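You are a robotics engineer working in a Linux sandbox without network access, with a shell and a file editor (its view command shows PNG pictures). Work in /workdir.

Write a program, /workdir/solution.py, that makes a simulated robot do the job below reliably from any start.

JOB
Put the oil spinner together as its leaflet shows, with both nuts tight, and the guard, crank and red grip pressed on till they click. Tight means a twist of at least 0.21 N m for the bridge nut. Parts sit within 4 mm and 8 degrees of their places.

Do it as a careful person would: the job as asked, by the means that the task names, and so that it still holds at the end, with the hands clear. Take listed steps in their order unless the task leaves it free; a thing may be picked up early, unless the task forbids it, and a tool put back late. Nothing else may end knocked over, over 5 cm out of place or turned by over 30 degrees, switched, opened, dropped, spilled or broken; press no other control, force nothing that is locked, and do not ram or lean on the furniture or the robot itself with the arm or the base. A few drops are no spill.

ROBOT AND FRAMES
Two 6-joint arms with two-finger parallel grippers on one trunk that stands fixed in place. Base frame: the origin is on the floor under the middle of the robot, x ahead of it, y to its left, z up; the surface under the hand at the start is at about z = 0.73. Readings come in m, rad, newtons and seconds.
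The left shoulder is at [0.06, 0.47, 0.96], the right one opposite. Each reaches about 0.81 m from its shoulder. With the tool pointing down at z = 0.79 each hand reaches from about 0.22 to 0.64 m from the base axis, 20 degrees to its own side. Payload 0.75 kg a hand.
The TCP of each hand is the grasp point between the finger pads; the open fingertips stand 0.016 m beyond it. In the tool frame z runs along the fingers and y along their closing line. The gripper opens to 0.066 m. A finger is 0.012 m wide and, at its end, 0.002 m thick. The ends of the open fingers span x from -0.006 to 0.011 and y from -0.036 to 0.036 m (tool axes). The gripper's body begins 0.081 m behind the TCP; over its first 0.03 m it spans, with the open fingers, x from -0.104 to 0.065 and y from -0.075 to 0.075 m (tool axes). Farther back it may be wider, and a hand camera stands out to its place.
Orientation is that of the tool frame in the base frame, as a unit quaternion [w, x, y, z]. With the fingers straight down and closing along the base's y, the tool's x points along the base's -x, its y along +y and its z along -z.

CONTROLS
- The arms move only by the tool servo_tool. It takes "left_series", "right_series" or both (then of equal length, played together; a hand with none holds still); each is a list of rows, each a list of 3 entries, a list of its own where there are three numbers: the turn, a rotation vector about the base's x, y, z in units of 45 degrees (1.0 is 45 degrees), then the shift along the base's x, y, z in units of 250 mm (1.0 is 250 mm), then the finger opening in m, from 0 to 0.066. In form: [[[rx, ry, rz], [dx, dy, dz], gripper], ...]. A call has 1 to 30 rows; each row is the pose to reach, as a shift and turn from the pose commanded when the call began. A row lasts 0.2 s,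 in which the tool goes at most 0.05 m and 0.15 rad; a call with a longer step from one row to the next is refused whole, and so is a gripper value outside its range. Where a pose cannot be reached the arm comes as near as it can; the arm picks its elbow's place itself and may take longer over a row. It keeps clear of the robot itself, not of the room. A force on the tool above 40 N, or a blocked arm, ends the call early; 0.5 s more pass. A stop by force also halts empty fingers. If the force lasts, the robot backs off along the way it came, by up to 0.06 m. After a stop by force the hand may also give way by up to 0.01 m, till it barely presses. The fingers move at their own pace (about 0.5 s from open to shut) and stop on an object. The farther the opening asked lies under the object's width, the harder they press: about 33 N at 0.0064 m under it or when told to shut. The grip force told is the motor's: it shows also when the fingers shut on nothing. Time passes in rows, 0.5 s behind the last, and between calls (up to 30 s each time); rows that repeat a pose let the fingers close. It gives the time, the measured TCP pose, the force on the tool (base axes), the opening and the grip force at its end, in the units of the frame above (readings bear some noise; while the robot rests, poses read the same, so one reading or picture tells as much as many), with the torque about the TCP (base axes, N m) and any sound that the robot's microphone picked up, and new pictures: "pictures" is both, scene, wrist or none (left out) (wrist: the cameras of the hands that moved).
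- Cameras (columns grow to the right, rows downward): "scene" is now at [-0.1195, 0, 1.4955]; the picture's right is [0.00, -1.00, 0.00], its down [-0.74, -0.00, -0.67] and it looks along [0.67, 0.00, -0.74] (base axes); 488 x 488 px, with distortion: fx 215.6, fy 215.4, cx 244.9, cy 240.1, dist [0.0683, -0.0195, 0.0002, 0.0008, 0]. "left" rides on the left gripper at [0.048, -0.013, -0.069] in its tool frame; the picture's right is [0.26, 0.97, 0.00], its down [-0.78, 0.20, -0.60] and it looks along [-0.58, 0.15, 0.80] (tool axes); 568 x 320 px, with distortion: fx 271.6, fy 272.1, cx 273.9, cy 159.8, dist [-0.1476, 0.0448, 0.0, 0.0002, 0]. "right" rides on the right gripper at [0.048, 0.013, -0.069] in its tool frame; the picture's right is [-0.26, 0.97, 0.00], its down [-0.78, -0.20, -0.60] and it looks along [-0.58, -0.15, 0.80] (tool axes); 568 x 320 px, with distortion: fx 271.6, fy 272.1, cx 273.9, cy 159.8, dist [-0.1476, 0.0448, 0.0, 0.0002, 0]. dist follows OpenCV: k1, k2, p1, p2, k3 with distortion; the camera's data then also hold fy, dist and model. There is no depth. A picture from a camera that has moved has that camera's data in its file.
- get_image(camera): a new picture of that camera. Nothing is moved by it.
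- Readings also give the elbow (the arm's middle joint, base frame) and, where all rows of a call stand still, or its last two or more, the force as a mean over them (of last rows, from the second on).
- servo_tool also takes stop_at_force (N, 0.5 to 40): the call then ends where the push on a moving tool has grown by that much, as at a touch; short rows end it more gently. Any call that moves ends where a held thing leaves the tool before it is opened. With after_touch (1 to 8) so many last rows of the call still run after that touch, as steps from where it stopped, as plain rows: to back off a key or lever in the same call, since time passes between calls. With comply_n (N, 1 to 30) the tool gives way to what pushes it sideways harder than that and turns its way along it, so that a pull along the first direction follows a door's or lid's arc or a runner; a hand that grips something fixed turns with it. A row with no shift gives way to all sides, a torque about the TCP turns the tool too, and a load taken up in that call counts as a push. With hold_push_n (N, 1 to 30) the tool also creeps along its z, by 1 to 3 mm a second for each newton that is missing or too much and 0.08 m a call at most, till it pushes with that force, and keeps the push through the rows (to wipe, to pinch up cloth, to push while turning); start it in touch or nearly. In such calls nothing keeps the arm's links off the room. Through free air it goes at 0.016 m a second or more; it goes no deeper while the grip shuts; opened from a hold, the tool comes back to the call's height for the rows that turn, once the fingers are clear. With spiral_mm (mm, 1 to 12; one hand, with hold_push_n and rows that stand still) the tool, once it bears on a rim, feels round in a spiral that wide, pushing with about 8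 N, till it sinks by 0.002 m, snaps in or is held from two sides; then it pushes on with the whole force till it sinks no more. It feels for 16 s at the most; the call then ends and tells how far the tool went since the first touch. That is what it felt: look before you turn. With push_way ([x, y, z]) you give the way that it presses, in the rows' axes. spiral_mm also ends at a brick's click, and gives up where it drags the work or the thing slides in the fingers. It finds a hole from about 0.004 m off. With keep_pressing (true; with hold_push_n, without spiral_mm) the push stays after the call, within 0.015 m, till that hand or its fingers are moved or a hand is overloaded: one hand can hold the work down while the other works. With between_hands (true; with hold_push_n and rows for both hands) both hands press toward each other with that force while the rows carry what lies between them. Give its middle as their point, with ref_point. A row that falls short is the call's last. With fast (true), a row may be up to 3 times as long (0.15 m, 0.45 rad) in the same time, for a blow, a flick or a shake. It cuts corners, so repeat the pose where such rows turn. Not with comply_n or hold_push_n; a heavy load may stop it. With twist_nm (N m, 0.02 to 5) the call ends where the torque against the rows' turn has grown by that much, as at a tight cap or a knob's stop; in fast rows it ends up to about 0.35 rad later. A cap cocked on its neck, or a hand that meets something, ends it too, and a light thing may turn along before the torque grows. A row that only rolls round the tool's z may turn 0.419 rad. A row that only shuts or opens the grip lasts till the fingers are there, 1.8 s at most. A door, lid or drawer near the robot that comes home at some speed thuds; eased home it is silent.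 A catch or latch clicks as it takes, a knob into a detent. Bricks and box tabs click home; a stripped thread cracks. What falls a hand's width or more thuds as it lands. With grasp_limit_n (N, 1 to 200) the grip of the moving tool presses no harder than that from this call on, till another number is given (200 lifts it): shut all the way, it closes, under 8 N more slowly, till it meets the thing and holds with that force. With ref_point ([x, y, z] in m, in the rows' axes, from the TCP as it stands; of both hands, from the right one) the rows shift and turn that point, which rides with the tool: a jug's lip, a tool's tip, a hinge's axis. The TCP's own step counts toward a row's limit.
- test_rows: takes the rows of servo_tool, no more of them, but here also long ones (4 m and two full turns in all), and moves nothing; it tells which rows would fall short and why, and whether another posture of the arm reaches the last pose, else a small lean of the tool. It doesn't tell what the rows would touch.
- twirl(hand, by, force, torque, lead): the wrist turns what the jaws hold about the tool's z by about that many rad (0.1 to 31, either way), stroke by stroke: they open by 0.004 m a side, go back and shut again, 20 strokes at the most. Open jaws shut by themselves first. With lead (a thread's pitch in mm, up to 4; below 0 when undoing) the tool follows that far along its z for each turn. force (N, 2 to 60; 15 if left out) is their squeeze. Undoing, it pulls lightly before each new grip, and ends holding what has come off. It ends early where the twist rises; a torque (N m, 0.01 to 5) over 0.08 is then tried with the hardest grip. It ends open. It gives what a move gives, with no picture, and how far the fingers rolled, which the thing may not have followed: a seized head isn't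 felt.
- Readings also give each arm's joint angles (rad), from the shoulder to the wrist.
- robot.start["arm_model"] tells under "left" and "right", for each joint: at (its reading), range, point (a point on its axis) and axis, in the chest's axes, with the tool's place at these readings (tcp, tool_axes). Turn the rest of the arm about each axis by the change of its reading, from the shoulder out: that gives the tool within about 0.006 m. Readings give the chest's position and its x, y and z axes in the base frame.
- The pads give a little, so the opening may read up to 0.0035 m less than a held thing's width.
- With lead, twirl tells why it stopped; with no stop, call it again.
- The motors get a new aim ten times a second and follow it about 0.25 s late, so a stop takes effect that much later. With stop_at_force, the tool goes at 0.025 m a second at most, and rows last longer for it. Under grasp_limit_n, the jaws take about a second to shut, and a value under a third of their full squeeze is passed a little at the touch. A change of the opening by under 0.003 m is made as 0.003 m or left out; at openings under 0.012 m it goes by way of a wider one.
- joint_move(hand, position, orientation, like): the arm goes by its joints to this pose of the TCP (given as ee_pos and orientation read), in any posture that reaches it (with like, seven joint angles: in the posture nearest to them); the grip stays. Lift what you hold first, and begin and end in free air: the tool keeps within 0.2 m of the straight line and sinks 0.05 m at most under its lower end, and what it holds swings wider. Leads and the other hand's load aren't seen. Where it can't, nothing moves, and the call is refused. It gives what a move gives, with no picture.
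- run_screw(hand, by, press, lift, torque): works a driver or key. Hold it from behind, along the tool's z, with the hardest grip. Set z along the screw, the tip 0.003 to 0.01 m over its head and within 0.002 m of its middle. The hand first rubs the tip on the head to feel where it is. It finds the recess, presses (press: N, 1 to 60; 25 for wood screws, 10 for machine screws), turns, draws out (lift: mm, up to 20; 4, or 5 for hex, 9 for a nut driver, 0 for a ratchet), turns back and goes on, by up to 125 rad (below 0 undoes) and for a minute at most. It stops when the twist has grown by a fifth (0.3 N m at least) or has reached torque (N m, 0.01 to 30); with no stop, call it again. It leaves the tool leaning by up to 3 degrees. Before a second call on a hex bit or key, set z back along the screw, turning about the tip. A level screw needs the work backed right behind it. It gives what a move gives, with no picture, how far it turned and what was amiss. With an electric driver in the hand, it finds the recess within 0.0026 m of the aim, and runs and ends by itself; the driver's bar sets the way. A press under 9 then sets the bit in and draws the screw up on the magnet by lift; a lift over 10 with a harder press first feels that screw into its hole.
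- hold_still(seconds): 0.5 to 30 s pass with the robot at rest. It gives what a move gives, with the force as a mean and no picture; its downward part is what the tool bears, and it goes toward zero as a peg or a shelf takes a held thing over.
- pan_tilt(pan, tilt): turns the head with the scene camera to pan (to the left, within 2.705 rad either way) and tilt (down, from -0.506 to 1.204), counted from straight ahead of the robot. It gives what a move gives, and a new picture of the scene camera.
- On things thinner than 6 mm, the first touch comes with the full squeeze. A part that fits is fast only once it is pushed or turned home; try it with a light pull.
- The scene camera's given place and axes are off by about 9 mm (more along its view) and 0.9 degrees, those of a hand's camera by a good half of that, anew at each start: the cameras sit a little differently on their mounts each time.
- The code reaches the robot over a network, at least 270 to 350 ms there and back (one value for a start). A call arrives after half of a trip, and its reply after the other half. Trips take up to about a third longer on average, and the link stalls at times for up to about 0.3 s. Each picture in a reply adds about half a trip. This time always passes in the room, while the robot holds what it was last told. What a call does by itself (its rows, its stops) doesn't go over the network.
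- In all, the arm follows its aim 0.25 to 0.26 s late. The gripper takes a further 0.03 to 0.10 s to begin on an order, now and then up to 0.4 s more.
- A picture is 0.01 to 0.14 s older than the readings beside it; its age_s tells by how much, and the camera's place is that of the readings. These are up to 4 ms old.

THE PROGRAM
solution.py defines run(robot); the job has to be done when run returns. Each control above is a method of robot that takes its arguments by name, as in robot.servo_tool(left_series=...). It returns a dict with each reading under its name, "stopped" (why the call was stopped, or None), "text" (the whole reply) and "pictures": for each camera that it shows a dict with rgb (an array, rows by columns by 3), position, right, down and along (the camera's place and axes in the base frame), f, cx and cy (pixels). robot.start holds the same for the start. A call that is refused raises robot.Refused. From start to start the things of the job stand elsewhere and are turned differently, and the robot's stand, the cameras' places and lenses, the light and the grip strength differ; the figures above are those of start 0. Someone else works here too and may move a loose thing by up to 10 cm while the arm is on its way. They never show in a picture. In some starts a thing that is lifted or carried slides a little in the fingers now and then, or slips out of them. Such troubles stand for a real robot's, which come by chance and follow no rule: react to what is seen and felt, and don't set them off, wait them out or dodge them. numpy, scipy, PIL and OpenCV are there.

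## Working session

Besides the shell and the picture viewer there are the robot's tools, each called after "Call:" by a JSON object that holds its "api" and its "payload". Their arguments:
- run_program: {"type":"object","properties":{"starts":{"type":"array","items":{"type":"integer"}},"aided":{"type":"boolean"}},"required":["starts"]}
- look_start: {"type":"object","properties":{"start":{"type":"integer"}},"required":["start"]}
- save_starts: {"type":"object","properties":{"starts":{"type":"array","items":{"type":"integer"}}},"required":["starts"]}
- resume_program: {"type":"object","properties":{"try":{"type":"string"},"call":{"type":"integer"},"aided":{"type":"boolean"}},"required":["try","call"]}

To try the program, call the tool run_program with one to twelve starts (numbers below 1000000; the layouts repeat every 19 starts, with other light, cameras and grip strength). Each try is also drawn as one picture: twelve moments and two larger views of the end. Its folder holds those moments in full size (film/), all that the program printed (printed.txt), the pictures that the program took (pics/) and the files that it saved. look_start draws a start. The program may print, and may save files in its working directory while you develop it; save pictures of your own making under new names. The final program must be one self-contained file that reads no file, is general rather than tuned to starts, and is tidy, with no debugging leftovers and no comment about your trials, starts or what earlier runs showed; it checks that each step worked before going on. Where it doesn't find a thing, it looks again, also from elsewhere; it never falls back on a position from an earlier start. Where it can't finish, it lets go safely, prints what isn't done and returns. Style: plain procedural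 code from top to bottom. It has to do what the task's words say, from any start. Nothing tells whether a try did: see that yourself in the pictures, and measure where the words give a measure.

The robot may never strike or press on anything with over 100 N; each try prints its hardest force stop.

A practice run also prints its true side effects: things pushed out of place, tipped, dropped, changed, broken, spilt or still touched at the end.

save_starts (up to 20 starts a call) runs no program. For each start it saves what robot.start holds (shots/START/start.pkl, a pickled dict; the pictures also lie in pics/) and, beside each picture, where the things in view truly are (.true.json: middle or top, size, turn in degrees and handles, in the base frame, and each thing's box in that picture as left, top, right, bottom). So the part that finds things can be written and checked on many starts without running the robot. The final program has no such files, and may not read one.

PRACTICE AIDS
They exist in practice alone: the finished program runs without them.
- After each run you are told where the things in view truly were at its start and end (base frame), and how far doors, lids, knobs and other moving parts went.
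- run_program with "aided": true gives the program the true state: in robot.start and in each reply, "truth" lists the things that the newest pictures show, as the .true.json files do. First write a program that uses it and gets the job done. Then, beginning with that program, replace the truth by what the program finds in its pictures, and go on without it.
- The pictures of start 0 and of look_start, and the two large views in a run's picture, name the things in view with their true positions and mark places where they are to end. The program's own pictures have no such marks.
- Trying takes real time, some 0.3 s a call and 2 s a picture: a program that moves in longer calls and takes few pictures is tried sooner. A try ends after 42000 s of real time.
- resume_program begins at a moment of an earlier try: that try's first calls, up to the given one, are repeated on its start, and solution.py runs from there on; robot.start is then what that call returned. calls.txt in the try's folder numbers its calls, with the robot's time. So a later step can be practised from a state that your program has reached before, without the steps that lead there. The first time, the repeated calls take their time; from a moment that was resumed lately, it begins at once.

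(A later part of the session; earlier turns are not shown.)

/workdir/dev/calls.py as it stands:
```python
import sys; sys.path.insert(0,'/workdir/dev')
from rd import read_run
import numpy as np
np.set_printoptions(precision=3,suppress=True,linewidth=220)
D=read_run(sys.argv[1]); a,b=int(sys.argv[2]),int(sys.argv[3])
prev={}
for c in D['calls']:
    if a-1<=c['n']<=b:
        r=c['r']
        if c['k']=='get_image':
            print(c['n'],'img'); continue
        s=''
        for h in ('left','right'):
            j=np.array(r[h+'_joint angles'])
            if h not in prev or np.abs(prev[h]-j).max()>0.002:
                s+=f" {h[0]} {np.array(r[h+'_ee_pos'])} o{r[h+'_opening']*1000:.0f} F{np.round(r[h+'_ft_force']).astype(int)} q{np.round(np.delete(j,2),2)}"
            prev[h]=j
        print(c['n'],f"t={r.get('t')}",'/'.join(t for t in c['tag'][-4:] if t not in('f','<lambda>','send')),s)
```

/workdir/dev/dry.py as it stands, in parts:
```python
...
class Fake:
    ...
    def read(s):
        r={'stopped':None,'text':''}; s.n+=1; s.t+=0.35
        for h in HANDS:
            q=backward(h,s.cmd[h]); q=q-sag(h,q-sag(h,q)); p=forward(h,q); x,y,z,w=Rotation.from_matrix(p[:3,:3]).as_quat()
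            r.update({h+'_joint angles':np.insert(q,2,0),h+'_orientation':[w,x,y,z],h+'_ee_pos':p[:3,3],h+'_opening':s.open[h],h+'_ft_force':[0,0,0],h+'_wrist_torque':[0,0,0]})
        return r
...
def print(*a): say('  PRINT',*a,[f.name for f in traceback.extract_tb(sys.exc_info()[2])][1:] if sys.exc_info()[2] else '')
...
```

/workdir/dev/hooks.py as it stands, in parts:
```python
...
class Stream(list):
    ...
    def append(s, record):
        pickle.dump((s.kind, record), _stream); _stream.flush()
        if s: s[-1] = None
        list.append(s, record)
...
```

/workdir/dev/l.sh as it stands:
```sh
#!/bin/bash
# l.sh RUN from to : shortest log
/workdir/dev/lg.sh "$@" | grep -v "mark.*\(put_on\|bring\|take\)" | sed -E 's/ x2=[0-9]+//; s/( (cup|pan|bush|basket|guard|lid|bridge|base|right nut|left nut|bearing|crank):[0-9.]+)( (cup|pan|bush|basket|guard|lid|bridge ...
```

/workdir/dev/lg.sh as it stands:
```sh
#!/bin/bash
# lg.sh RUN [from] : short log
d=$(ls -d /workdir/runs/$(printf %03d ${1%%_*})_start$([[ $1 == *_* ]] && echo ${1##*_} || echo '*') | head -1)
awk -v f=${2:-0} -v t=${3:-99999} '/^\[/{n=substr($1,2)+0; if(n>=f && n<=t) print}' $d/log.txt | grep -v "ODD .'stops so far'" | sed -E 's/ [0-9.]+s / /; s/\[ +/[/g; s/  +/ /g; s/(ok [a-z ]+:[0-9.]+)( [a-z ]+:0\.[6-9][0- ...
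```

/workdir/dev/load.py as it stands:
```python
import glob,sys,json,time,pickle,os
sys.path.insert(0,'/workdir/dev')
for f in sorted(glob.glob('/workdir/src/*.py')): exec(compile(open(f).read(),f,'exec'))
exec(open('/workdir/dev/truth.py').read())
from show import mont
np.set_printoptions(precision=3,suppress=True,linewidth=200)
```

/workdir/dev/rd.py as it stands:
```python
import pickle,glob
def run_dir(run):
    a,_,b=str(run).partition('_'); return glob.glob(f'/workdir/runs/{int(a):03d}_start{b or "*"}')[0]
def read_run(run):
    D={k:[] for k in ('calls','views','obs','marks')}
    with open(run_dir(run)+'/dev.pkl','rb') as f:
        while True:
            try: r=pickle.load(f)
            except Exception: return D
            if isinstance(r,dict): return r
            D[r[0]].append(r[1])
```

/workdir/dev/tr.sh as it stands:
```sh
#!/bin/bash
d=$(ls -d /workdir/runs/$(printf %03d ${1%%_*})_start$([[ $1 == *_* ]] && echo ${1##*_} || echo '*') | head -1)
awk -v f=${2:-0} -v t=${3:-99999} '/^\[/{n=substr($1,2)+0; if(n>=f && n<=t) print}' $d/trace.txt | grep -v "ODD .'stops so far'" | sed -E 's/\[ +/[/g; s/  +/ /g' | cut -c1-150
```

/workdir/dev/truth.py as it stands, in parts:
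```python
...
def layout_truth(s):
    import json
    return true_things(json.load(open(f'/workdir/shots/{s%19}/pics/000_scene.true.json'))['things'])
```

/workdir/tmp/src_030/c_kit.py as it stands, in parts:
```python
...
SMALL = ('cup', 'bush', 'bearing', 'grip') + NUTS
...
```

View /workdir/tmp/v.png

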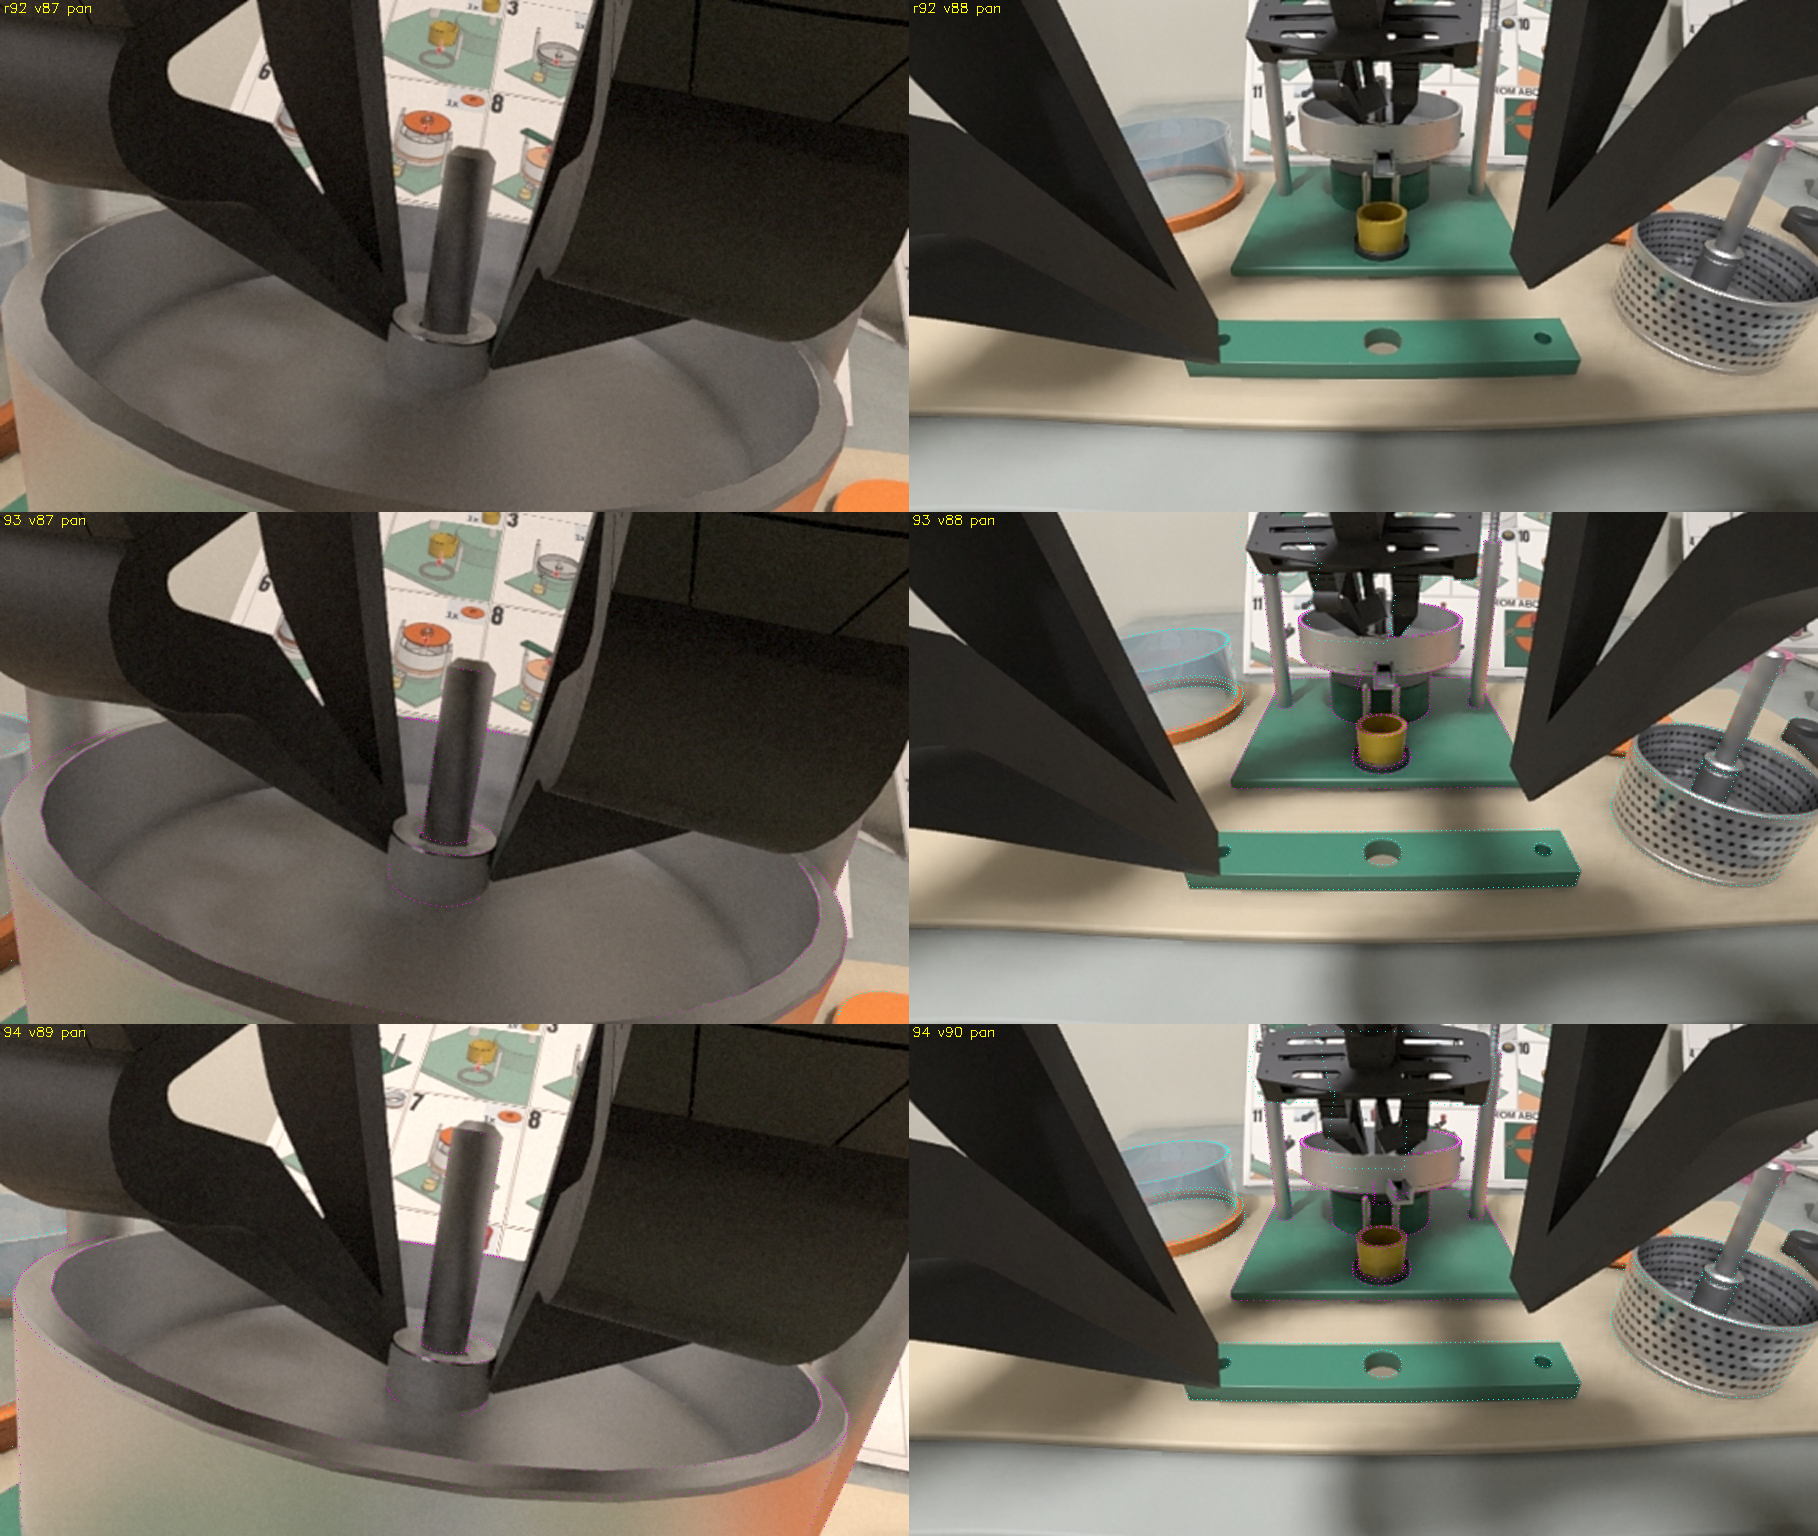

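```bash
cd /workdir && dev/l.sh 30_60 | awk '/install bridge/{p=1} p' | head -36; n=$(dev/l.sh 30_60 | grep -m1 'install bridge' | tr -d '[' | cut -d']' -f1); dev/tr.sh 30_60 $n $((n+60)) | head -60
```

```text
[579] mark45 >> install bridge
[584] obs141 l ok bridge:0.89 bridge@table [243.5 120.5 743.9] tilt 0.1 yaw 0.1 | err [5.5 0.5 -0.1] T0 Y0
[594] MOVED bridge [0.241, 0.119, 0.744] [0.245, 0.118, 0.744] tilt 0
[595] MOVED bridge [0.245, 0.118, 0.744] [0.253, 0.117, 0.744] tilt 0
[595] PRINT bridge: the left hand is held up; looking again
[595] mark46 >> recover bridge
[596] MOVED bridge [0.253, 0.117, 0.744] [0.257, 0.116, 0.744] tilt 0
[596] ODD {'stopped': 'stopped in row 2 (left hand): the force on the tool passed its limit at 40 N (the readings are from after the stop); the comman
[596] PRINT bridge: the left arm stopped short: stopped in row 2 (left hand): the force on the tool passed its limit at 40 N (the readings are from af
[596] mark47 >> recover bridge
[597] MOVED bridge [0.257, 0.116, 0.744] [0.213, 0.328, 0.979] tilt 43
[598] MOVED bridge [0.213, 0.328, 0.979] [0.211, 0.338, 0.953] tilt 45
[600] MOVED bridge [0.211, 0.338, 0.953] [0.37, 0.39, 0.956] tilt 45
[602] MOVED bridge [0.37, 0.39, 0.956] [0.397, 0.537, 0.958] tilt 45
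[604] MOVED bridge [0.397, 0.537, 0.958] [0.22, 0.519, 0.958] tilt 45
[613] obs142 spot bridge 0.53[292. 366.] 0.49[324. 422.] 0.45[184. 182.] 0.44[352. 474.]
[614] MOVED bridge [0.219, 0.519, 0.958] [0.215, 0.401, 0.744] tilt 0
[617] obs143 recognise 0.07 bridge@table [277.2 361. 744. ] tilt 0.0 yaw 121.7 | err [62.2 -40. 0. ] T0 Y168
[621] obs144 recognise 0.06 bridge@table [310.3 429.4 744. ] tilt 0.0 yaw 125.0 | err [95.3 28.4 0. ] T0 Y168
[625] obs145 recognise 0.14 bridge@table [198.8 188.9 744. ] tilt 0.0 yaw -180.0 | err [-16.2 -212.1 0. ] T0 Y168
[629] obs146 recognise 0.03 bridge@table [352.5 475.6 744. ] tilt 0.0 yaw 156.9 | err [137.5 74.6 0. ] T0 Y168
[645] obs147 spot bridge 0.48[220. 402.] 0.40[228. 426.] 0.36[236. 450.] 0.36[212. 374.]
[649] obs148 recognise 0.49 bridge@table [220.7 400.8 744. ] tilt 0.0 yaw 167.8 | err [5.7 -0.2 0. ] T0 Y168
[653] obs149 recognise 0.51 bridge@table [220.8 401.1 744. ] tilt 0.0 yaw 167.9 | err [5.8 0.1 0. ] T0 Y168
[657] obs150 recognise 0.63 bridge@table [229.7 441. 744. ] tilt 0.0 yaw 167.9 | err [14.7 40. 0. ] T0 Y168
[661] obs151 recognise 0.50 bridge@table [220.5 399.8 744. ] tilt 0.0 yaw 167.8 | err [5.5 -1.2 0. ] T0 Y168
[661] obs152 l ok bridge:0.61 bridge@table [229.3 440.4 744. ] tilt 0.0 yaw 167.9 | err [14.3 39.4 0. ] T0 Y168
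[661] obs153 l ok bridge:0.62 bridge@table [229.3 440.5 744. ] tilt 0.0 yaw 167.9 | err [14.3 39.5 0. ] T0 Y168
[664] obs154 l ok bridge:0.82 JUMP bridge@table [220.8 400.8 744. ] tilt 0.1 yaw 168.0 | err [5.8 -0.2 -0. ] T0 Y168
[666] ODD {'left hand out of reach, approached as far as the arm can': "row 4 (row 4: the arm would meet the robot's body; short by 0.005 m and 0.0 ra
[666] PRINT bridge: the left arm stopped short: out of reach; looking again
[666] mark48 >> recover bridge
[671] obs155 spot bridge 0.60[220. 402.] 0.52[228. 434.] 0.49[208. 350.] 0.45[216. 374.]
[675] obs156 recognise 0.49 bridge@table [220.6 400.8 744. ] tilt 0.0 yaw 167.8 | err [5.6 -0.2 0. ] T0 Y168
[679] obs157 recognise 0.90 bridge@table [221.1 401.5 744. ] tilt 0.0 yaw 167.9 | err [6.1 0.5 0. ] T0 Y168
[679] obs158 l ok bridge:0.88 bridge@table [220.8 400.8 744. ] tilt 0.0 yaw 167.9 | err [5.8 -0.2 -0. ] T0 Y168
[579] >> install bridge
[585] l SET_GRIP moved [-0.2 0.0 -0.2] open 0.0 F [0.2 -0.2 2.6] T [12. 4. -5.] lag [0 12 7 1 -5 -1]
[586] l glide want [0.0 0.2 -14.2] miss [-0.5 -0.0 -0.3] 0.2d z=38.6 F [-0.1 -1.2 2.9] 
[587] l glide want [0.6 0.2 -13.9] miss [-0.2 -0.4 0.5] 0.2d z=25.2 F [1.0 -1.0 1.7] 
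[588] l settle want [0.2 0.4 -2.5] miss [-0.8 0.2 -0.9] 0.1d z=21.8 F [0.9 -1.2 2.7] 
[589] l feed want [0.8 -0.2 -3.0] miss [0.0 -1.1 0.6] 0.2d z=19.4 F [-3.0 3.8 1.8] 
[590] l feed want [-0.0 1.1 -4.0] miss [-0.7 0.0 1.1] 0.3d z=16.5 F [0.7 -1.5 2.5] 
[591] l feed want [0.7 -0.0 -4.1] miss [-0.5 0.4 0.2] 0.3d z=12.5 F [-2.8 4.6 2.0] 
[592] l glide want [7.0 -0.1 0.0] miss [-3.3 -1.6 1.2] 0.1d z=13.7 F [-5.9 5.8 3.8] 
[593] l glide want [10.3 1.5 -1.1] miss [-7.5 -3.2 1.6] 0.8d z=14.2 F [-7.2 5.5 5.7] 
[594] l glide want [14.5 3.1 -1.6] miss [-9.7 -4.1 1.8] 1.2d z=14.5 F [-10.1 5.1 11.5] 
[595] >> recover bridge
[596] ODD {'stopped': 'stopped in row 2 (left hand): the force on the tool passed its limit at 40 N (the readi
[596] >> recover bridge
```

```bash
cd /workdir && ls runs | grep -E "^02[89]|^030" | tr '\n' ' '; for r in 30_57 29_38 29_43; do n=$(dev/l.sh $r | grep -m1 'install bridge' | tr -d '[' | cut -d']' -f1); echo "== $r $n"; [ -n "$n" ] && dev/l.sh $r $n $((n+24)) | grep -v mark | cut -c1-110 && dev/tr.sh $r $((n+8)) $((n+22)) | cut -c1-110; done
```

```text
028_start38 028_start40 028_start42 028_start43 028_start45 028_start49 028_start50 028_start53 029_start38 029_start40 029_start42 029_start43 029_start45 029_start53 030_start57 030_start58 030_start59 030_start60 030_start63 030_start64 030_start69 030_start75 == 30_57 
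== 29_38 302
[302] obs92 lr ok basket:0.74 basket@base [431.1 14.8 870.5] tilt 0.3 | err [-1.9 -5.2 1.5] T0 Y-140
[307] obs93 l ok bridge:0.87 bridge@table [237. 17.2 743.6] tilt 0.2 yaw -0.3 | err [-1. -2.8 -0.4] T0 Y0
[318] MOVED bridge [0.24, 0.019, 0.744] [0.244, 0.018, 0.744] tilt 0
[319] MOVED bridge [0.244, 0.018, 0.744] [0.251, 0.018, 0.744] tilt 0
[320] MOVED bridge [0.251, 0.018, 0.744] [0.265, 0.018, 0.744] tilt 0
[321] MOVED bridge [0.265, 0.018, 0.744] [0.279, 0.021, 0.744] tilt 0
[324] obs94 l ok bridge:0.84 bridge@table [277.2 18.4 743.9] tilt 0.2 yaw 1.4 | err [-1.8 -2.6 -0.1] T0 Y2
[324] PLAN bridge left seat | s 0.1 az -89 slant 15 at [277.2 18.4 737.9] | s 0.1 az -90 slant 15 at [431.4 14
[326] obs95 l ok bridge:0.86 bridge@table [277.8 18.6 743.8] tilt 0.2 yaw 1.4 | err [-1.2 -2.4 -0.2] T0 Y2
[310] l glide want [2.6 0.4 -14.7] miss [-1.2 0.9 -0.1] 0.5d z=24.2 F [-1.6 2.9 1.7] 
[311] l settle want [1.2 -0.9 -1.9] miss [-1.1 0.8 -0.4] 0.4d z=21.9 F [-0.2 0.9 2.4] 
[312] l settle want [1.1 -0.8 0.4] miss [-0.3 -0.0 -0.7] 0.1d z=21.5 F [0.7 -5.2 -3.0] 
[313] l feed want [0.3 0.0 -3.0] miss [-0.4 -0.8 -0.4] 0.4d z=18.1 F [-2.3 5.7 1.5] 
[314] l feed want [0.4 0.8 -4.0] miss [0.9 -1.2 1.7] 0.5d z=15.9 F [-1.2 1.3 1.9] 
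[315] l feed want [-0.9 1.2 -3.9] miss [0.5 -0.8 0.6] 0.1d z=12.5 F [-4.0 7.7 1.9] 
[316] l glide want [6.7 0.2 -0.1] miss [-3.8 -2.3 0.8] 0.3d z=13.3 F [-6.0 9.6 4.3] 
[317] l glide want [10.5 2.4 -0.8] miss [-8.0 -3.7 1.7] 0.9d z=14.1 F [-6.6 8.0 5.4] 
[318] l glide want [14.7 3.8 -1.7] miss [-10.5 -5.4 2.7] 1.3d z=15.1 F [-9.7 9.0 10.2] 
[319] l glide want [17.2 5.6 -2.7] miss [-10.1 -5.6 3.0] 0.9d z=15.3 F [-7.1 0.3 11.0] 
[320] l glide want [16.8 5.8 -3.0] miss [-3.1 -3.8 2.8] 0.8d z=15.1 F [-9.6 6.3 11.4] 
[321] l glide want [1.6 1.9 18.3] miss [20.6 13.4 -9.9] 2.3d z=23.5 F [2.6 -5.1 -4.6] 
[322] l glide want [-19.1 -11.6 28.3] miss [3.3 0.6 0.3] 0.5d z=52.0 F [1.2 -3.5 -4.5] 
[323] l SET_GRIP moved [-0.2 -0.8 1.6] open 65.8 F [3.5 -6.6 -3.6] T [21. 4. -5.] lag [4 -9 -3 4 2 -4]
[324] >> take bridge
== 29_43 305
[305] obs99 lr ok basket:0.77 basket@base [429.6 -30.4 868.9] tilt 0.4 | err [-3.4 -0.4 -0.1] T0 Y50
[310] obs100 r ok bridge:0.92 bridge@table [235.2 -30.7 743.8] tilt 0.1 yaw -0.1 | err [-2.8 -0.7 -0.2] T0 Y0
[321] MOVED bridge [0.244, -0.028, 0.744] [0.249, -0.027, 0.744] tilt 0
[322] MOVED bridge [0.249, -0.027, 0.744] [0.257, -0.026, 0.744] tilt 0
[323] MOVED bridge [0.257, -0.026, 0.744] [0.266, -0.026, 0.744] tilt 0
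[324] MOVED bridge [0.266, -0.026, 0.744] [0.282, -0.029, 0.744] tilt 0
[327] obs101 r ok bridge:0.91 bridge@table [278.5 -29.4 743.8] tilt 0.1 yaw -0.8 | err [-3.5 -0.4 -0.2] T0 Y-1
[327] PLAN bridge right seat | s 0.0 az 89 slant 5 at [278.5 -29.4 737.8] | s 0.1 az 90 slant 5 at [429.5 -30.
[329] obs102 r ok bridge:0.91 bridge@table [278.5 -29.7 743.8] tilt 0.0 yaw -0.9 | err [-3.5 -0.7 -0.2] T0 Y-1
[313] r glide want [0.4 -1.6 -18.3] miss [-0.4 -0.1 -0.1] 0.4d z=24.5 F [-0.2 0.2 2.2] 
[314] r feed want [0.4 0.1 -3.0] miss [-0.4 -0.4 1.1] 0.3d z=22.6 F [0.5 1.4 2.2] 
[315] r feed want [0.4 0.4 -4.0] miss [-0.9 -1.2 0.2] 0.4d z=18.8 F [1.0 1.2 1.2] 
[316] r feed want [0.9 1.2 -5.0] miss [-0.4 -1.4 -0.3] 0.3d z=13.4 F [-2.6 -4.6 2.7] 
[317] r feed want [0.4 1.4 -1.2] miss [-0.2 -0.4 0.5] 0.3d z=12.7 F [-3.3 -7.4 2.7] 
[318] r glide want [6.0 0.1 -0.0] miss [-3.4 -0.2 -0.2] 0.4d z=12.5 F [-5.3 -8.3 5.5] 
[319] r glide want [9.4 0.2 0.1] miss [-6.1 1.7 1.0] 0.8d z=13.7 F [-6.5 -8.8 5.3] 
[320] r glide want [12.1 -1.6 -1.0] miss [-8.6 3.3 2.0] 1.1d z=14.6 F [-8.1 -8.5 6.6] 
[321] r glide want [14.6 -3.2 -2.0] miss [-9.5 4.5 2.2] 0.8d z=14.8 F [-7.9 -5.0 10.4] 
[322] r glide want [15.5 -4.5 -2.2] miss [-7.4 4.5 2.3] 0.7d z=14.9 F [-11.1 -7.4 10.4] 
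[323] r glide want [13.4 -4.4 -2.3] miss [-4.7 4.3 2.3] 0.5d z=14.8 F [-12.7 -8.2 13.2] 
[324] r glide want [2.4 -2.1 18.5] miss [22.6 -11.1 -7.6] 2.4d z=25.6 F [4.7 7.2 -4.8] 
[325] r glide want [-20.2 9.0 26.1] miss [1.3 -2.6 -1.7] 0.5d z=50.0 F [2.7 2.2 -4.3] 
[326] r SET_GRIP moved [-0.4 -0.3 1.3] open 65.8 F [0.9 1.6 -3.6] T [10. -1. -2.] lag [7 -10 -5 0 -3 0]
[327] >> take bridge
```

```bash
cd /workdir && dev/l.sh 30_69 | awk '/install bearing/{p=1} p' | head -12; dev/l.sh 30_69 | grep -m6 "bearing"; echo; dev/l.sh 30_57 | grep -E "grip|MOVED|PRINT" | head -40
```

```text
[922] mark65 >> install bearing
[922] PRINT bearing: no hand has room to take the bearing; looking again
[922] mark66 >> recover bearing
[926] obs184 spot bearing 0.59[428. 466.]
[930] obs185 recognise 0.77 bearing@table [431.3 461.9 741.9] tilt 64.6 | err [5.3 -0.1 -1.1] T63 Y80
[930] obs186 l ok bearing:0.78 bearing@table [431.4 462.3 741.6] tilt 63.0 | err [5.4 0.3 -1.4] T63 Y80
[930] obs187 l ok bearing:0.75 bearing@table [431.3 462.4 741.7] tilt 63.0 | err [5.3 0.4 -1.3] T63 Y80
[930] PRINT bearing: no hand has room to take the bearing; looking again
[930] mark67 >> recover bearing
[934] obs188 spot bearing 0.57[428. 466.]
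[938] obs189 recognise 0.77 bearing@table [431.3 461.9 741.7] tilt 65.0 | err [5.3 -0.1 -1.3] T63 Y80
[938] obs190 l ok bearing:0.78 bearing@table [431.5 462.1 741.4] tilt 62.9 | err [5.5 0.1 -1.6] T63 Y80
[69] obs37 spot bearing 0.62[432. 466.] 0.53[476. -290.] 0.51[476. -398.] 0.41[616. 362.]
[73] obs38 recognise 0.77 bearing@table [430.8 462.6 742. ] tilt 64.6 | err [4.8 0.6 -1. ] T63 Y80
[73] obs39 l ok bearing:0.78 bearing@table [430.8 462.7 741.5] tilt 62.8 | err [4.8 0.7 -1.5] T63 Y80
[73] obs40 l ok bearing:0.75 bearing@table [430.9 462.8 741.7] tilt 62.9 | err [4.9 0.8 -1.3] T63 Y80
[922] mark65 >> install bearing
[922] PRINT bearing: no hand has room to take the bearing; looking again

[48] MOVED basket [0.239, -0.172, 0.797] [0.305, -0.159, 0.797] tilt 0
[48] MOVED grip [0.517, -0.344, 0.749] [0.519, -0.347, 0.749] tilt 81
[49] MOVED grip [0.519, -0.347, 0.749] [0.524, -0.353, 0.748] tilt 75
[50] MOVED grip [0.524, -0.353, 0.748] [0.76, -0.257, 0.741] tilt 85
[117] obs54 spot grip 0.60[508. -346.] 0.33[640. 158.] 0.31[480. -346.] 0.25[604. 138.]
[121] obs55 recognise 0.12 grip@table [501.9 -347.2 744.5] tilt 87.2 | err [-258.1 -90.2 3.5] T85 Y-1
[125] obs56 recognise 0.22 grip@table [659.1 152.4 757.7] tilt 147.4 | err [-100.9 409.4 16.7] T85 Y-1
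[131] obs57 recognise 0.10 grip@table [490.2 -342.6 746.5] tilt 0.0 | err [-269.8 -85.6 5.5] T85 Y-1
[135] obs58 recognise 0.27 grip@table [615. 120.7 753.1] tilt 130.3 | err [-145. 377.7 12.1] T85 Y-1
[151] obs59 spot grip 0.3s
[167] obs60 spot grip 0.2s
[167] PRINT giving up: the grip is not to be seen
[171] PRINT not done: cup, pan, bush, basket, guard, lid, bridge, right nut, left nut, bearing, crank, grip
```

View /workdir/runs/030_start57/film.png

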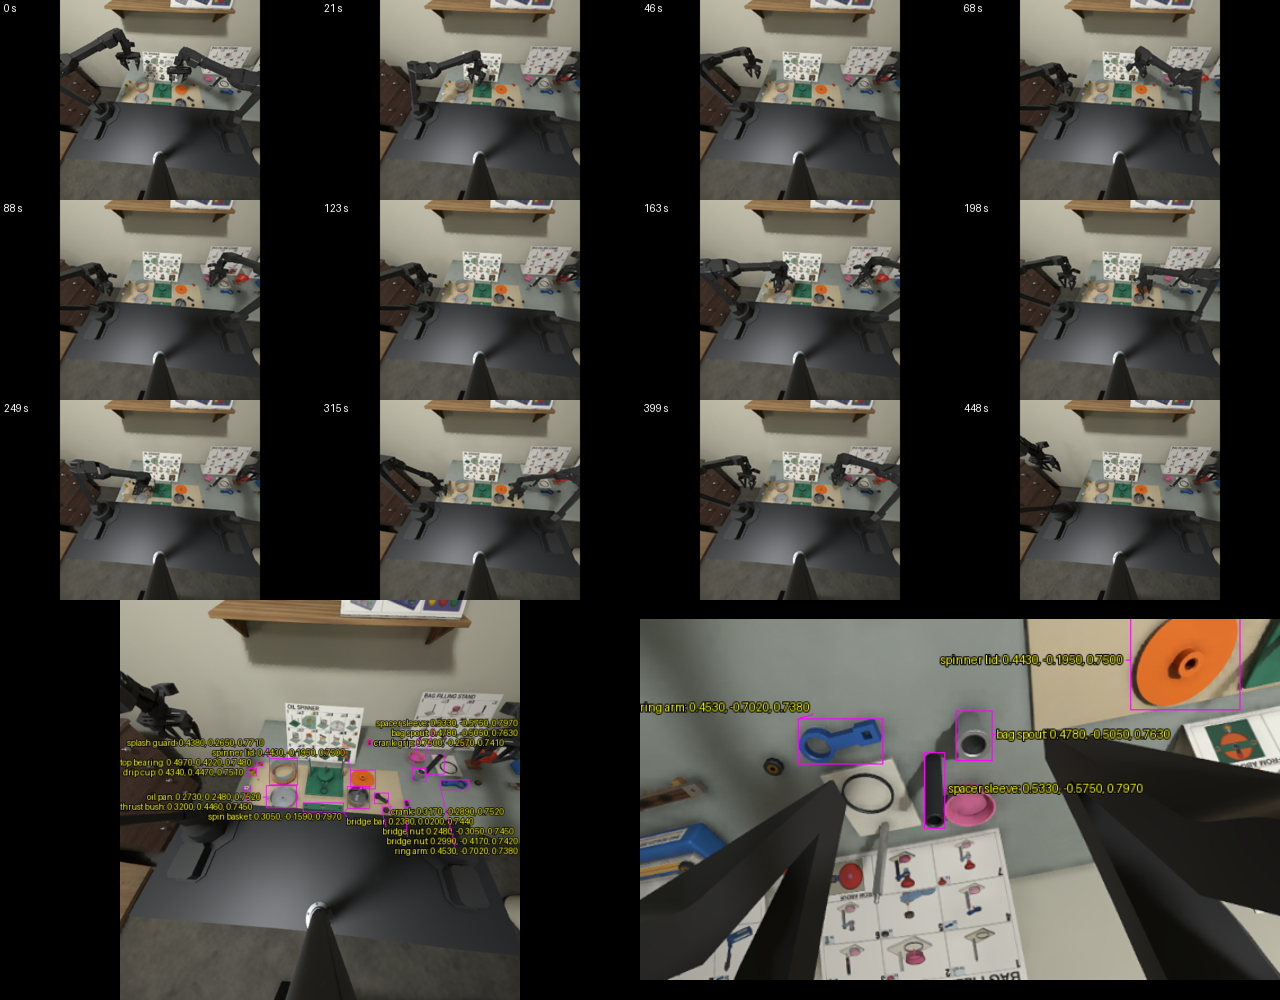

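```bash
cd /workdir && python dev/calls.py 30_57 42 52 | cut -c1-130; for r in runs/02[5-9]_* runs/030_*; do echo "$r: $(grep 'MOVED grip' $r/log.txt | head -4 | sed 's/MOVED grip//' | tr '\n' ' ' | cut -c1-230)"; done
```

```text
41 img
42 t=91.9 survey/look_at/travel  l [0.19  0.462 0.958] o66 F[ 4 -1  2] q[ 0.2  -0.41  2.39 -0.09  1.58 -0.22] r [ 0.203 -0.432  0.
43 img
44 t=98.5 find/look_at/travel  r [ 0.381 -0.206  0.924] o66 F[-7 -5 -1] q[0.59 0.61 1.22 0.21 1.83 0.17]
45 img
46 t=103.3 find/look_at/travel  r [ 0.402 -0.272  0.911] o66 F[ 5  4 -1] q[ 0.62  0.44  1.51 -0.18  1.55 -0.64]
47 img
48 t=111.6 find/look_at/travel  r [ 0.201 -0.2    0.92 ] o66 F[1 1 2] q[0.97 0.27 1.8  0.19 1.6  0.1 ]
49 img
50 t=116.2 find/look_at/travel  r [ 0.228 -0.275  0.925] o66 F[3 6 1] q[ 0.96 -0.11  2.18 -0.13  1.24 -0.7 ]
51 img
52 t=122.8 make_room/park/travel  r [ 0.299 -0.518  1.078] o66 F[ 1 -1 -4] q[-0.23 -0.49  1.99  0.04  1.47 -0.23]
runs/025_start0: 
runs/026_start0: 
runs/027_start12: 
runs/027_start13: 
runs/027_start18: 
runs/027_start3: 
runs/027_start4: 
runs/027_start5: 
runs/027_start7: 
runs/027_start8: 
runs/028_start38: 
runs/028_start40: 
runs/028_start42: 
runs/028_start43: 
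runs/028_start45: 
runs/028_start49: [139]  [0.421, -0.086, 0.77] [0.422, -0.089, 0.754] tilt 0 
runs/028_start50: 
runs/028_start53: [176]  [0.467, -0.186, 0.757] [0.469, -0.187, 0.754] tilt 0 
runs/029_start38: 
runs/029_start40: [115]  [0.361, -0.109, 0.75] [0.356, -0.109, 0.749] tilt 85 [143]  [0.513, 0.299, 0.764] [0.514, 0.302, 0.754] tilt 0 
runs/029_start42: [637]  [0.414, -0.181, 0.754] [0.406, -0.202, 0.754] tilt 0 [929]  [0.407, -0.202, 0.754] [0.405, -0.205, 0.754] tilt 0 
runs/029_start43: [627]  [0.352, -0.182, 0.754] [0.326, -0.226, 0.755] tilt 2 
runs/029_start45: 
runs/029_start53: 
runs/030_start57: [48]  [0.517, -0.344, 0.749] [0.519, -0.347, 0.749] tilt 81 [49]  [0.519, -0.347, 0.749] [0.524, -0.353, 0.748] tilt 75 [50]  [0.524, -0.353, 0.748] [0.76, -0.257, 0.741] tilt 85 
runs/030_start58: 
runs/030_start59: 
runs/030_start60: [186]  [0.335, -0.119, 0.75] [0.33, -0.125, 0.749] tilt 85 
runs/030_start63: 
runs/030_start64: [147]  [0.373, 0.238, 0.756] [0.373, 0.235, 0.754] tilt 0 
runs/030_start69: 
runs/030_start75: [172]  [0.501, -0.179, 0.758] [0.501, -0.18, 0.749] tilt 85 
```

```bash
cd /workdir && cat dev/dry.py | head -90; ls shots | tr '\n' ' '; ls shots/1 shots/1/pics
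```

```text
# kinematic dry run of run() on layouts: catches planning failures
exec(open('/workdir/dev/load.py').read())
import resource, traceback
np.set_printoptions(precision=0,suppress=True,linewidth=200)
S={}
def layout_poses(s):
    tr=layout_truth(s); out={}; by=tr['base']['centre'][1]
    for n,t in tr.items():
        if n=='grip' or t['tilt']>100: out[n]=true_pose(n,t)
        elif t['tilt']>5:
            R=about_x(-np.sign(t['centre'][1]-by)*t['tilt']*DEG); out[n]=frame(np.array(t['centre'])-carry(R,MIDDLES[n]))@R
        else:
            out[n]=resting(n,t['centre'],frame(turn=true_pose(n,t)[:3,:3]),BOARD if t['foot_top_z'][0]>.734 else TABLE)
    out['base'][2,3]=BOARD
    return out
class Fake:
    class Refused(Exception): pass
    def __init__(s):
        s.cmd={h:frame((0.34,SHOULDER[h][1]*.4,1.06),(0,np.pi,0)) for h in HANDS}; s.open={h:WIDE for h in HANDS}; s.t=0; s.n=0; s.start=s.read()
    def read(s):
        r={'stopped':None,'text':''}; s.n+=1; s.t+=0.35
        for h in HANDS:
            q=backward(h,s.cmd[h]); q=q-sag(h,q-sag(h,q)); p=forward(h,q); x,y,z,w=Rotation.from_matrix(p[:3,:3]).as_quat()
            r.update({h+'_joint angles':np.insert(q,2,0),h+'_orientation':[w,x,y,z],h+'_ee_pos':p[:3,3],h+'_opening':s.open[h],h+'_ft_force':[0,0,0],h+'_wrist_torque':[0,0,0]})
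        return r
    def servo_tool(s,**k):
        for h in HANDS:
            if h+'_series' in k:
                c=s.cmd[h]; last=c
                for turn,shift,g in k[h+'_series']:
                    p=nudged(c,np.array(shift)*.25,np.array(turn)*45*DEG)
                    if np.linalg.norm(p[:3,3]-last[:3,3])>.05 or np.linalg.norm(rotvec(p@inverse(last)))>.15: say('  REFUSED',np.linalg.norm(p[:3,3]-last[:3,3]),np.linalg.norm(rotvec(p@inverse(last))))
                    last=p; s.t+=.2
                s.cmd[h]=p; s.t+=.5
                s.open[h]=max(g,ARMS[h]['at work'].get('width',0)) if ARMS[h]['at work'] else g
        return s.read()
    def joint_move(s,hand,position,orientation,like):
        s.cmd[hand]=PARKED[hand]; s.t+=1; return s.read()
FRICTION[:]=0
def say(*a): _print(*a,flush=True)
_print=print
def print(*a): say('  PRINT',*a,[f.name for f in traceback.extract_tb(sys.exc_info()[2])][1:] if sys.exc_info()[2] else '')
def hand_view(hand): ROOM['robot'].t+=.6; return {'hand':hand}
def scene_view(): return {}
def fit_mount(*a): pass
def observe(views,names,*a):
    n=names[0]
    if n in ROOM['fast'] and THINGS[n]['on']=='base': THINGS[n]['pose'][2,3]=KIT[n]['seat'][2]*MM
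    return True
def spot(name,*a): return [(0.9,S['true'][name])]
def recognise(name,views,guess): lay_down(name,guess); return .9
def twist_on(hand): S['k']=S.get('k',0)+1; return .4*(S['k']*S['sw'][-1]>6*360)
def press_home(name,hands,point):
    if point is not PAD: ROOM['fast'].add(name)
def weigh(views,names): return {'edges':1}
def desc(st):
    T=st['tool']; q=st['postures'][0]
    gp=hand_gaps(st['hand'],q,fingers(st['opening'])+HAND_BODY,obstacles(None,st['name']),floor_under(st['name'],st['pose']))
    return f"[az{bearing_of(T[:3,2])/DEG:.0f} t{np.arccos(min(1,-T[2,2]))/DEG:.0f} b{st['postures'][:,2].min()-BEND:.2f} g{gp[0]/MM:.0f}/{gp[1]/MM:.0f}]"
_pm=plan_move
def plan_move(name,*a):
    t=time.time(); a,b=_pm(name,*a); h=carry(inverse(a['pose'])@a['tool'],PAD)/MM
    tilt=max(np.arccos(min(1,-x['tool'][2,2]))/DEG for x in (a,b))
    if V or not b['seat'] and name!='grip' or tilt>52 and b['seat']: say(f"  {name} {time.time()-t:.0f}s {a['hand'][0].upper()} h{np.hypot(*h[:2]):.0f},{h[2]:.0f}",desc(a),desc(b),'seat' if b['seat'] else f"via{b['pose'][2,2]:.0f}")
    return a,b
_ps=plan_swing
def plan_swing(st):
    r=_ps(st); S['k']=0; S['sw'].append((len(r)-1)*7.5); return r
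_pv=plan_viewpoint
def plan_viewpoint(hand,target,distance,slope,heading=None):
    q=_pv(hand,target,distance,slope,heading); who=[f.name for f in traceback.extract_stack()[-4:-1] if f.name not in('look_at','<listcomp>')][-1]
    if q is None: say('  NOVIEW',who,hand,target/MM)
    else:
        eye=(pose_at(hand,q)@ARMS[hand]['mount'])[:3,3]; d=np.linalg.norm(eye-target)
        if d>1.8*distance and who not in('survey',) or heading==0: say(f'  far view {who} {holding(OTHER[hand]) or ""} {hand} {d:.2f}/{distance:.2f} slope {np.arcsin((eye-target)[2]/d)/DEG:.0f}/{slope/DEG:.0f} az {bearing_of(target-eye)/DEG:.0f}')
    return q
_rp=rim_pose
def rim_pose(hand):
    t=_rp(hand); S['sw'].append(f"x{carry(t,FINGER_EDGE)[0]/MM:.0f}l{np.arccos(-t[2,2])/DEG:.0f}"); return t
def inspect(name):
    if name=='bearing': THINGS[name]['pose'][2,3]=KIT[name]['seat'][2]*MM
    return True
_pt=plan_touch
def plan_touch(name,hand,*a):
    c,t=_pt(name,hand,*a)
    if name!='guard': S['sw'].append(f"{name[0]}{hand[0]}{c:.1f}"+(f"l{np.arccos(-t[2,2])/DEG:.0f}" if t is not None else ''))
    return c,t
V='-v' in sys.argv
if __name__=='__main__':
  for s in [int(a) for a in sys.argv[1:] if a!='-v']:
0 1 10 11 12 13 14 15 16 17 18 2 3 4 5 6 7 8 9 shots/1:
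pics
start.pkl

shots/1/pics:
000_left.json
000_left.png
000_left.true.json
000_right.json
000_right.png
000_right.true.json
000_scene.json
000_scene.png
000_scene.true.json
```

```bash
cd /workdir && export OMP_NUM_THREADS=1; dev/l.sh 30_63 | awk '/install grip/{p=1} p' | head -24 | cut -c1-140; for r in 30_58 30_63 27_4 27_8 29_53; do dev/l.sh $r | grep -m1 "recognise.*grip@" | cut -c1-120; done
```

```text
[93] mark0 >> install grip
[93] PLAN grip right spot | s 1.0 az 75 slant 49 at [652.9 -239.5 740.7] | s 0.3 az -60 slant 40 at [450.0 -80.0 738.0] 7.2s
[95] obs61 r ok grip:0.79 grip@table [648.7 -255.3 741.1] tilt 88.6 | err [3.7 2.7 0.1] T85 Y75
[97] obs62 r ok grip:0.76 grip@table [648.7 -255.3 741. ] tilt 87.2 | err [3.7 2.7 -0. ] T85 Y75
[101] obs63 r ok grip:0.81 grip@table [648.7 -255.2 740.9] tilt 86.9 | err [3.7 2.8 -0.1] T85 Y75
[111] PRINT grip: the right hand is held up; looking again
[111] mark2 >> recover grip
[119] obs64 spot grip 0.48[640. -258.] 0.23[632. -282.]
[123] obs65 recognise 0.74 grip@table [647.5 -254.9 741.5] tilt 90.2 | err [3.5 2.1 0.5] T86 Y71
[123] obs66 r ok grip:0.81 grip@table [647.1 -254.7 741.7] tilt 89.3 | err [3.1 2.3 0.7] T86 Y71
[123] obs67 r ok grip:0.81 grip@table [647.5 -254.8 741.4] tilt 90.2 | err [3.5 2.2 0.4] T86 Y71
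[123] PLAN grip right spot | s 1.0 az 71 slant 50 at [652.9 -239.2 741.4] | s 0.3 az -60 slant 40 at [450.0 -80.0 738.0] 2.6s
[125] obs68 r ok grip:0.80 grip@table [647.6 -254.9 741.3] tilt 90.1 | err [3.6 2.1 0.3] T86 Y71
[127] obs69 r ok grip:0.77 JUMP grip@table [648.3 -254.4 741. ] tilt 88.6 | err [4.3 2.6 -0. ] T86 Y71
[132] obs70 r ok grip:0.80 grip@table [648.3 -253.9 740.9] tilt 88.5 | err [4.3 3.1 -0.1] T86 Y71
[146] obs71 r ok grip:0.83 JUMP grip@right [640.7 -255.1 758.4] tilt 84.8 | err [4.7 2.9 -0.6] T85 Y73
[146] mark4 >> put_down grip
[149] obs72 r ok grip:0.82 grip@right [447.4 -78.4 775.6] tilt 1.0 | err [3.4 2.6 -1.4] T0 Y-32
[153] mark5 >> let_go grip
[158] obs73 r ok grip:0.79 grip@table [454.5 -77.4 754.5] tilt 0.0 | err [3.5 2.6 0.5] T0 Y-32
[158] mark6 >> install cup
[158] PLAN cup left seat | s 0.1 az 78 slant 13 at [442.3 504.4 735.7] | s 0.0 az -20 slant 15 at [440.3 73.2 750.1] 0.1s
[162] obs74 l ok cup:0.88 cup@table [442.4 511.4 747.6] tilt 27.8 | err [1.4 4.4 -1.4] T27 Y-95
[164] obs75 l ok cup:0.88 cup@table [442.3 511.2 747.6] tilt 27.9 | err [1.3 4.2 -1.4] T27 Y-95
[85] obs50 recognise 0.85 grip@table [422.2 -402.2 742. ] tilt 82.7 | err [5.2 0.8 1. ] T85 Y-79
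[85] obs50 recognise 0.75 grip@table [648.7 -255.1 741.3] tilt 88.0 | err [3.7 2.9 0.3] T85 Y75
[93] obs52 recognise 0.85 grip@table [525.5 -520. 741.2] tilt 83.1 | err [-2.5 -0. 0.2] T85 Y147
[85] obs50 recognise 0.87 grip@table [481.5 -558.8 740.8] tilt 83.8 | err [-3.5 -4.8 -0.2] T85 Y1
```

```bash
cd /workdir && export OMP_NUM_THREADS=1; tail -12 dev/dry.py; cat dev/truth.py; cat > tmp/edge.py <<'E'
exec(open('/workdir/dev/load.py').read())
np.set_printoptions(precision=0,suppress=True,linewidth=200)
for s in range(19):
    tr=layout_truth(s); b=np.array(tr['base']['centre'])[:2]+(0.0245-0.075,0)
    out=[]
    for n in SMALL+('crank',):
        if n not in tr: out.append(n+'?'); continue
        t=tr[n]; d=(np.abs(np.array(t['centre'])[:2]-b)-(0.165,0.43))*1000
        if d.max()>-16 or t['centre'][2]<0.7425: out.append(f"{n}{d} z{t['centre'][2]*1000:.0f} T{t['tilt']}")
    print(s,'; '.join(out))
j=json.load(open('shots/1/pics/000_scene.true.json')); j=j['things'] if isinstance(j,dict) else j
print([t['name'] for t in j])
E
python tmp/edge.py
```

```text
def plan_touch(name,hand,*a):
    c,t=_pt(name,hand,*a)
    if name!='guard': S['sw'].append(f"{name[0]}{hand[0]}{c:.1f}"+(f"l{np.arccos(-t[2,2])/DEG:.0f}" if t is not None else ''))
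    return c,t
V='-v' in sys.argv
if __name__=='__main__':
  for s in [int(a) for a in sys.argv[1:] if a!='-v']:
    THINGS.clear(); S['true']=layout_poses(s); S['sw']=[]; say('layout',s,S['true']['base'][:2,3]/MM); t=time.time(); r=Fake()
    for n in KIT:
        if n not in S['true']: say('  missing',n); S['true'][n]=resting(n,S['true']['base'][:2,3]+(-.1,-.33),np.eye(4))
    run(r)
    say(f"  swings {S['sw']} sim {r.t:.0f}s calls {r.n} cpu {time.time()-t:.0f}s mem {resource.getrusage(0).ru_maxrss//1000}")

TRUE_NAMES={'drip cup':'cup','oil pan':'pan','thrust bush':'bush','spin basket':'basket','spinner lid':'lid','bridge bar':'bridge','top bearing':'bearing','splash guard':'guard','bridge nut':'nut','crank':'crank','crank grip':'grip','spinner base':'base'}
def true_things(things):
    out={}; nuts=sorted([t for t in things if t['name']=='bridge nut'],key=lambda t:t['centre'][1])
    for t in things:
        n=TRUE_NAMES.get(t['name'])
        if n is None: continue
        if n=='nut': n=NUTS[nuts.index(t)]
        out[n]=t
    return out
def true_pose(n,t):
    yaw=(t['yaw']+90)*DEG
    R=about_z(yaw)
    if t['tilt']>50: R=about_z(yaw+180*DEG)@about_y(t['tilt']*DEG)
    return frame(np.array(t['centre'])-carry(R,MIDDLES[n]))@R
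def layout_truth(s):
    import json
    return true_things(json.load(open(f'/workdir/shots/{s%19}/pics/000_scene.true.json'))['things'])
0 cup[-90.  -3.] z751 T0; bush[-127.   -4.] z745 T0; grip[ -6. -66.] z749 T83; right nut[-106.    7.] z742 T40
1 grip[-157.   43.] z741 T85
2 
3 bush[-88.   6.] z742 T31; bearing[-15. -27.] z748 T0; right nut[-84.   6.] z743 T43
4 cup[ -7. -96.] z751 T0; grip[-45.  60.] z741 T85; right nut[-42.   7.] z742 T38
5 cup[ 7. -6.] z750 T29; bush[-103.    7.] z742 T28; grip[-156.   -7.] z749 T85; right nut[-94.   7.] z742 T41
6 cup[-146.    7.] z749 T28; bearing[-13. -55.] z748 T0; grip[  21. -102.] z741 T85
7 right nut[-67.   8.] z742 T37
8 bush[-18.  -2.] z745 T0; grip[ 77. -18.] z741 T85
9 cup[-15. -73.] z751 T0; bush[-14. -63.] z745 T0
10 cup[-115.   -3.] z751 T0; bush[-15. -95.] z745 T0; grip[-51.  -2.] z748 T90
11 cup[-58.  12.] z748 T20; grip[ -8. -65.] z749 T86; right nut[-137.    7.] z742 T40
12 bearing[-82.  12.] z743 T63; grip[-35.  -7.] z749 T83; right nut[-134.   -6.] z745 T0
13 bearing[-96.  49.] z740 T180; right nut[-99. -10.] z745 T0
14 cup[-14.  11.] z748 T20; right nut[-15. -24.] z745 T0
15 bearing[-150.   43.] z740 T180; grip[-139.   94.] z741 T85; right nut[-98. -16.] z745 T0
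16 
17 bush[-121.   -6.] z745 T0; right nut[-7. -7.] z745 T0
18 cup[-116.    7.] z749 T28; bearing[-74.  45.] z740 T180; right nut[-161.    6.] z743 T46
['drip cup', 'oil pan', 'thrust bush', 'spin basket', 'spinner lid', 'bridge bar', 'top bearing', 'splash guard', 'bridge nut', 'bridge nut', 'crank', 'crank grip', 'beige work board', 'spinner base', 'spinner leaflet']
```

```bash
cd /workdir && for r in 75 69 58 64; do echo "== $r"; grep -E "TWIST|>> screw" runs/030_start$r/trace.txt | awk '/screw/{printf "\n| "; next} {printf "%s ", $3}' | sed 's/0\.//g' | head -4 | cut -c1-400; echo; done; grep -E "obs.*nut:" runs/030_start75/log.txt | awk '{print $1,$5,$6,$11,$12,$13,$16,$17,$18,$19}' | tail -32 | cut -c1-80 | paste - - | column -t | cut -c1-200
```

```text
== 75

| 07 10 15 09 13 13 14 12 10 13 15 14 10 11 14 11 10 16 12 11 18 15 29 17 -03 27 42 40 34 29 29 21 22 12 41 35 33 32 19 17 37 37 39 39 21 37 62 30 20 31 55 
| 14 16 17 16 19 18 16 15 18 18 19 17 14 19 17 17 16 17 21 17 17 19 19 23 18 46 52 

== 69

| 16 13 17 15 17 18 21 18 18 17 19 23 24 15 20 17 22 21 18 20 20 21 48 37 36 18 27 43 49 35 28 34 38 28 48 48 40 39 30 21 35 50 52 
| 12 14 14 15 09 14 12 10 14 12 10 15 04 13 13 18 15 13 10 10 12 16 32 52 

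== 58

| 13 12 12 10 14 09 14 10 12 04 08 14 12 12 11 11 09 15 12 10 11 11 34 15 20 33 45 
| 05 01 05 06 02 06 03 03 
| 20 

== 64

| 18 13 17 07 12 13 14 16 14 17 12 17 14 12 13 14 13 14 11 14 15 11 16 14 09 15 16 12 11 15 12 16 42 38 28 27 15 30 27 29 28 30 29 24 43 36 29 28 08 14 33 46 
| 13 11 12 11 07 11 10 13 12 12 13 12 10 12 20 
| 32 
bash: column: command not found
```

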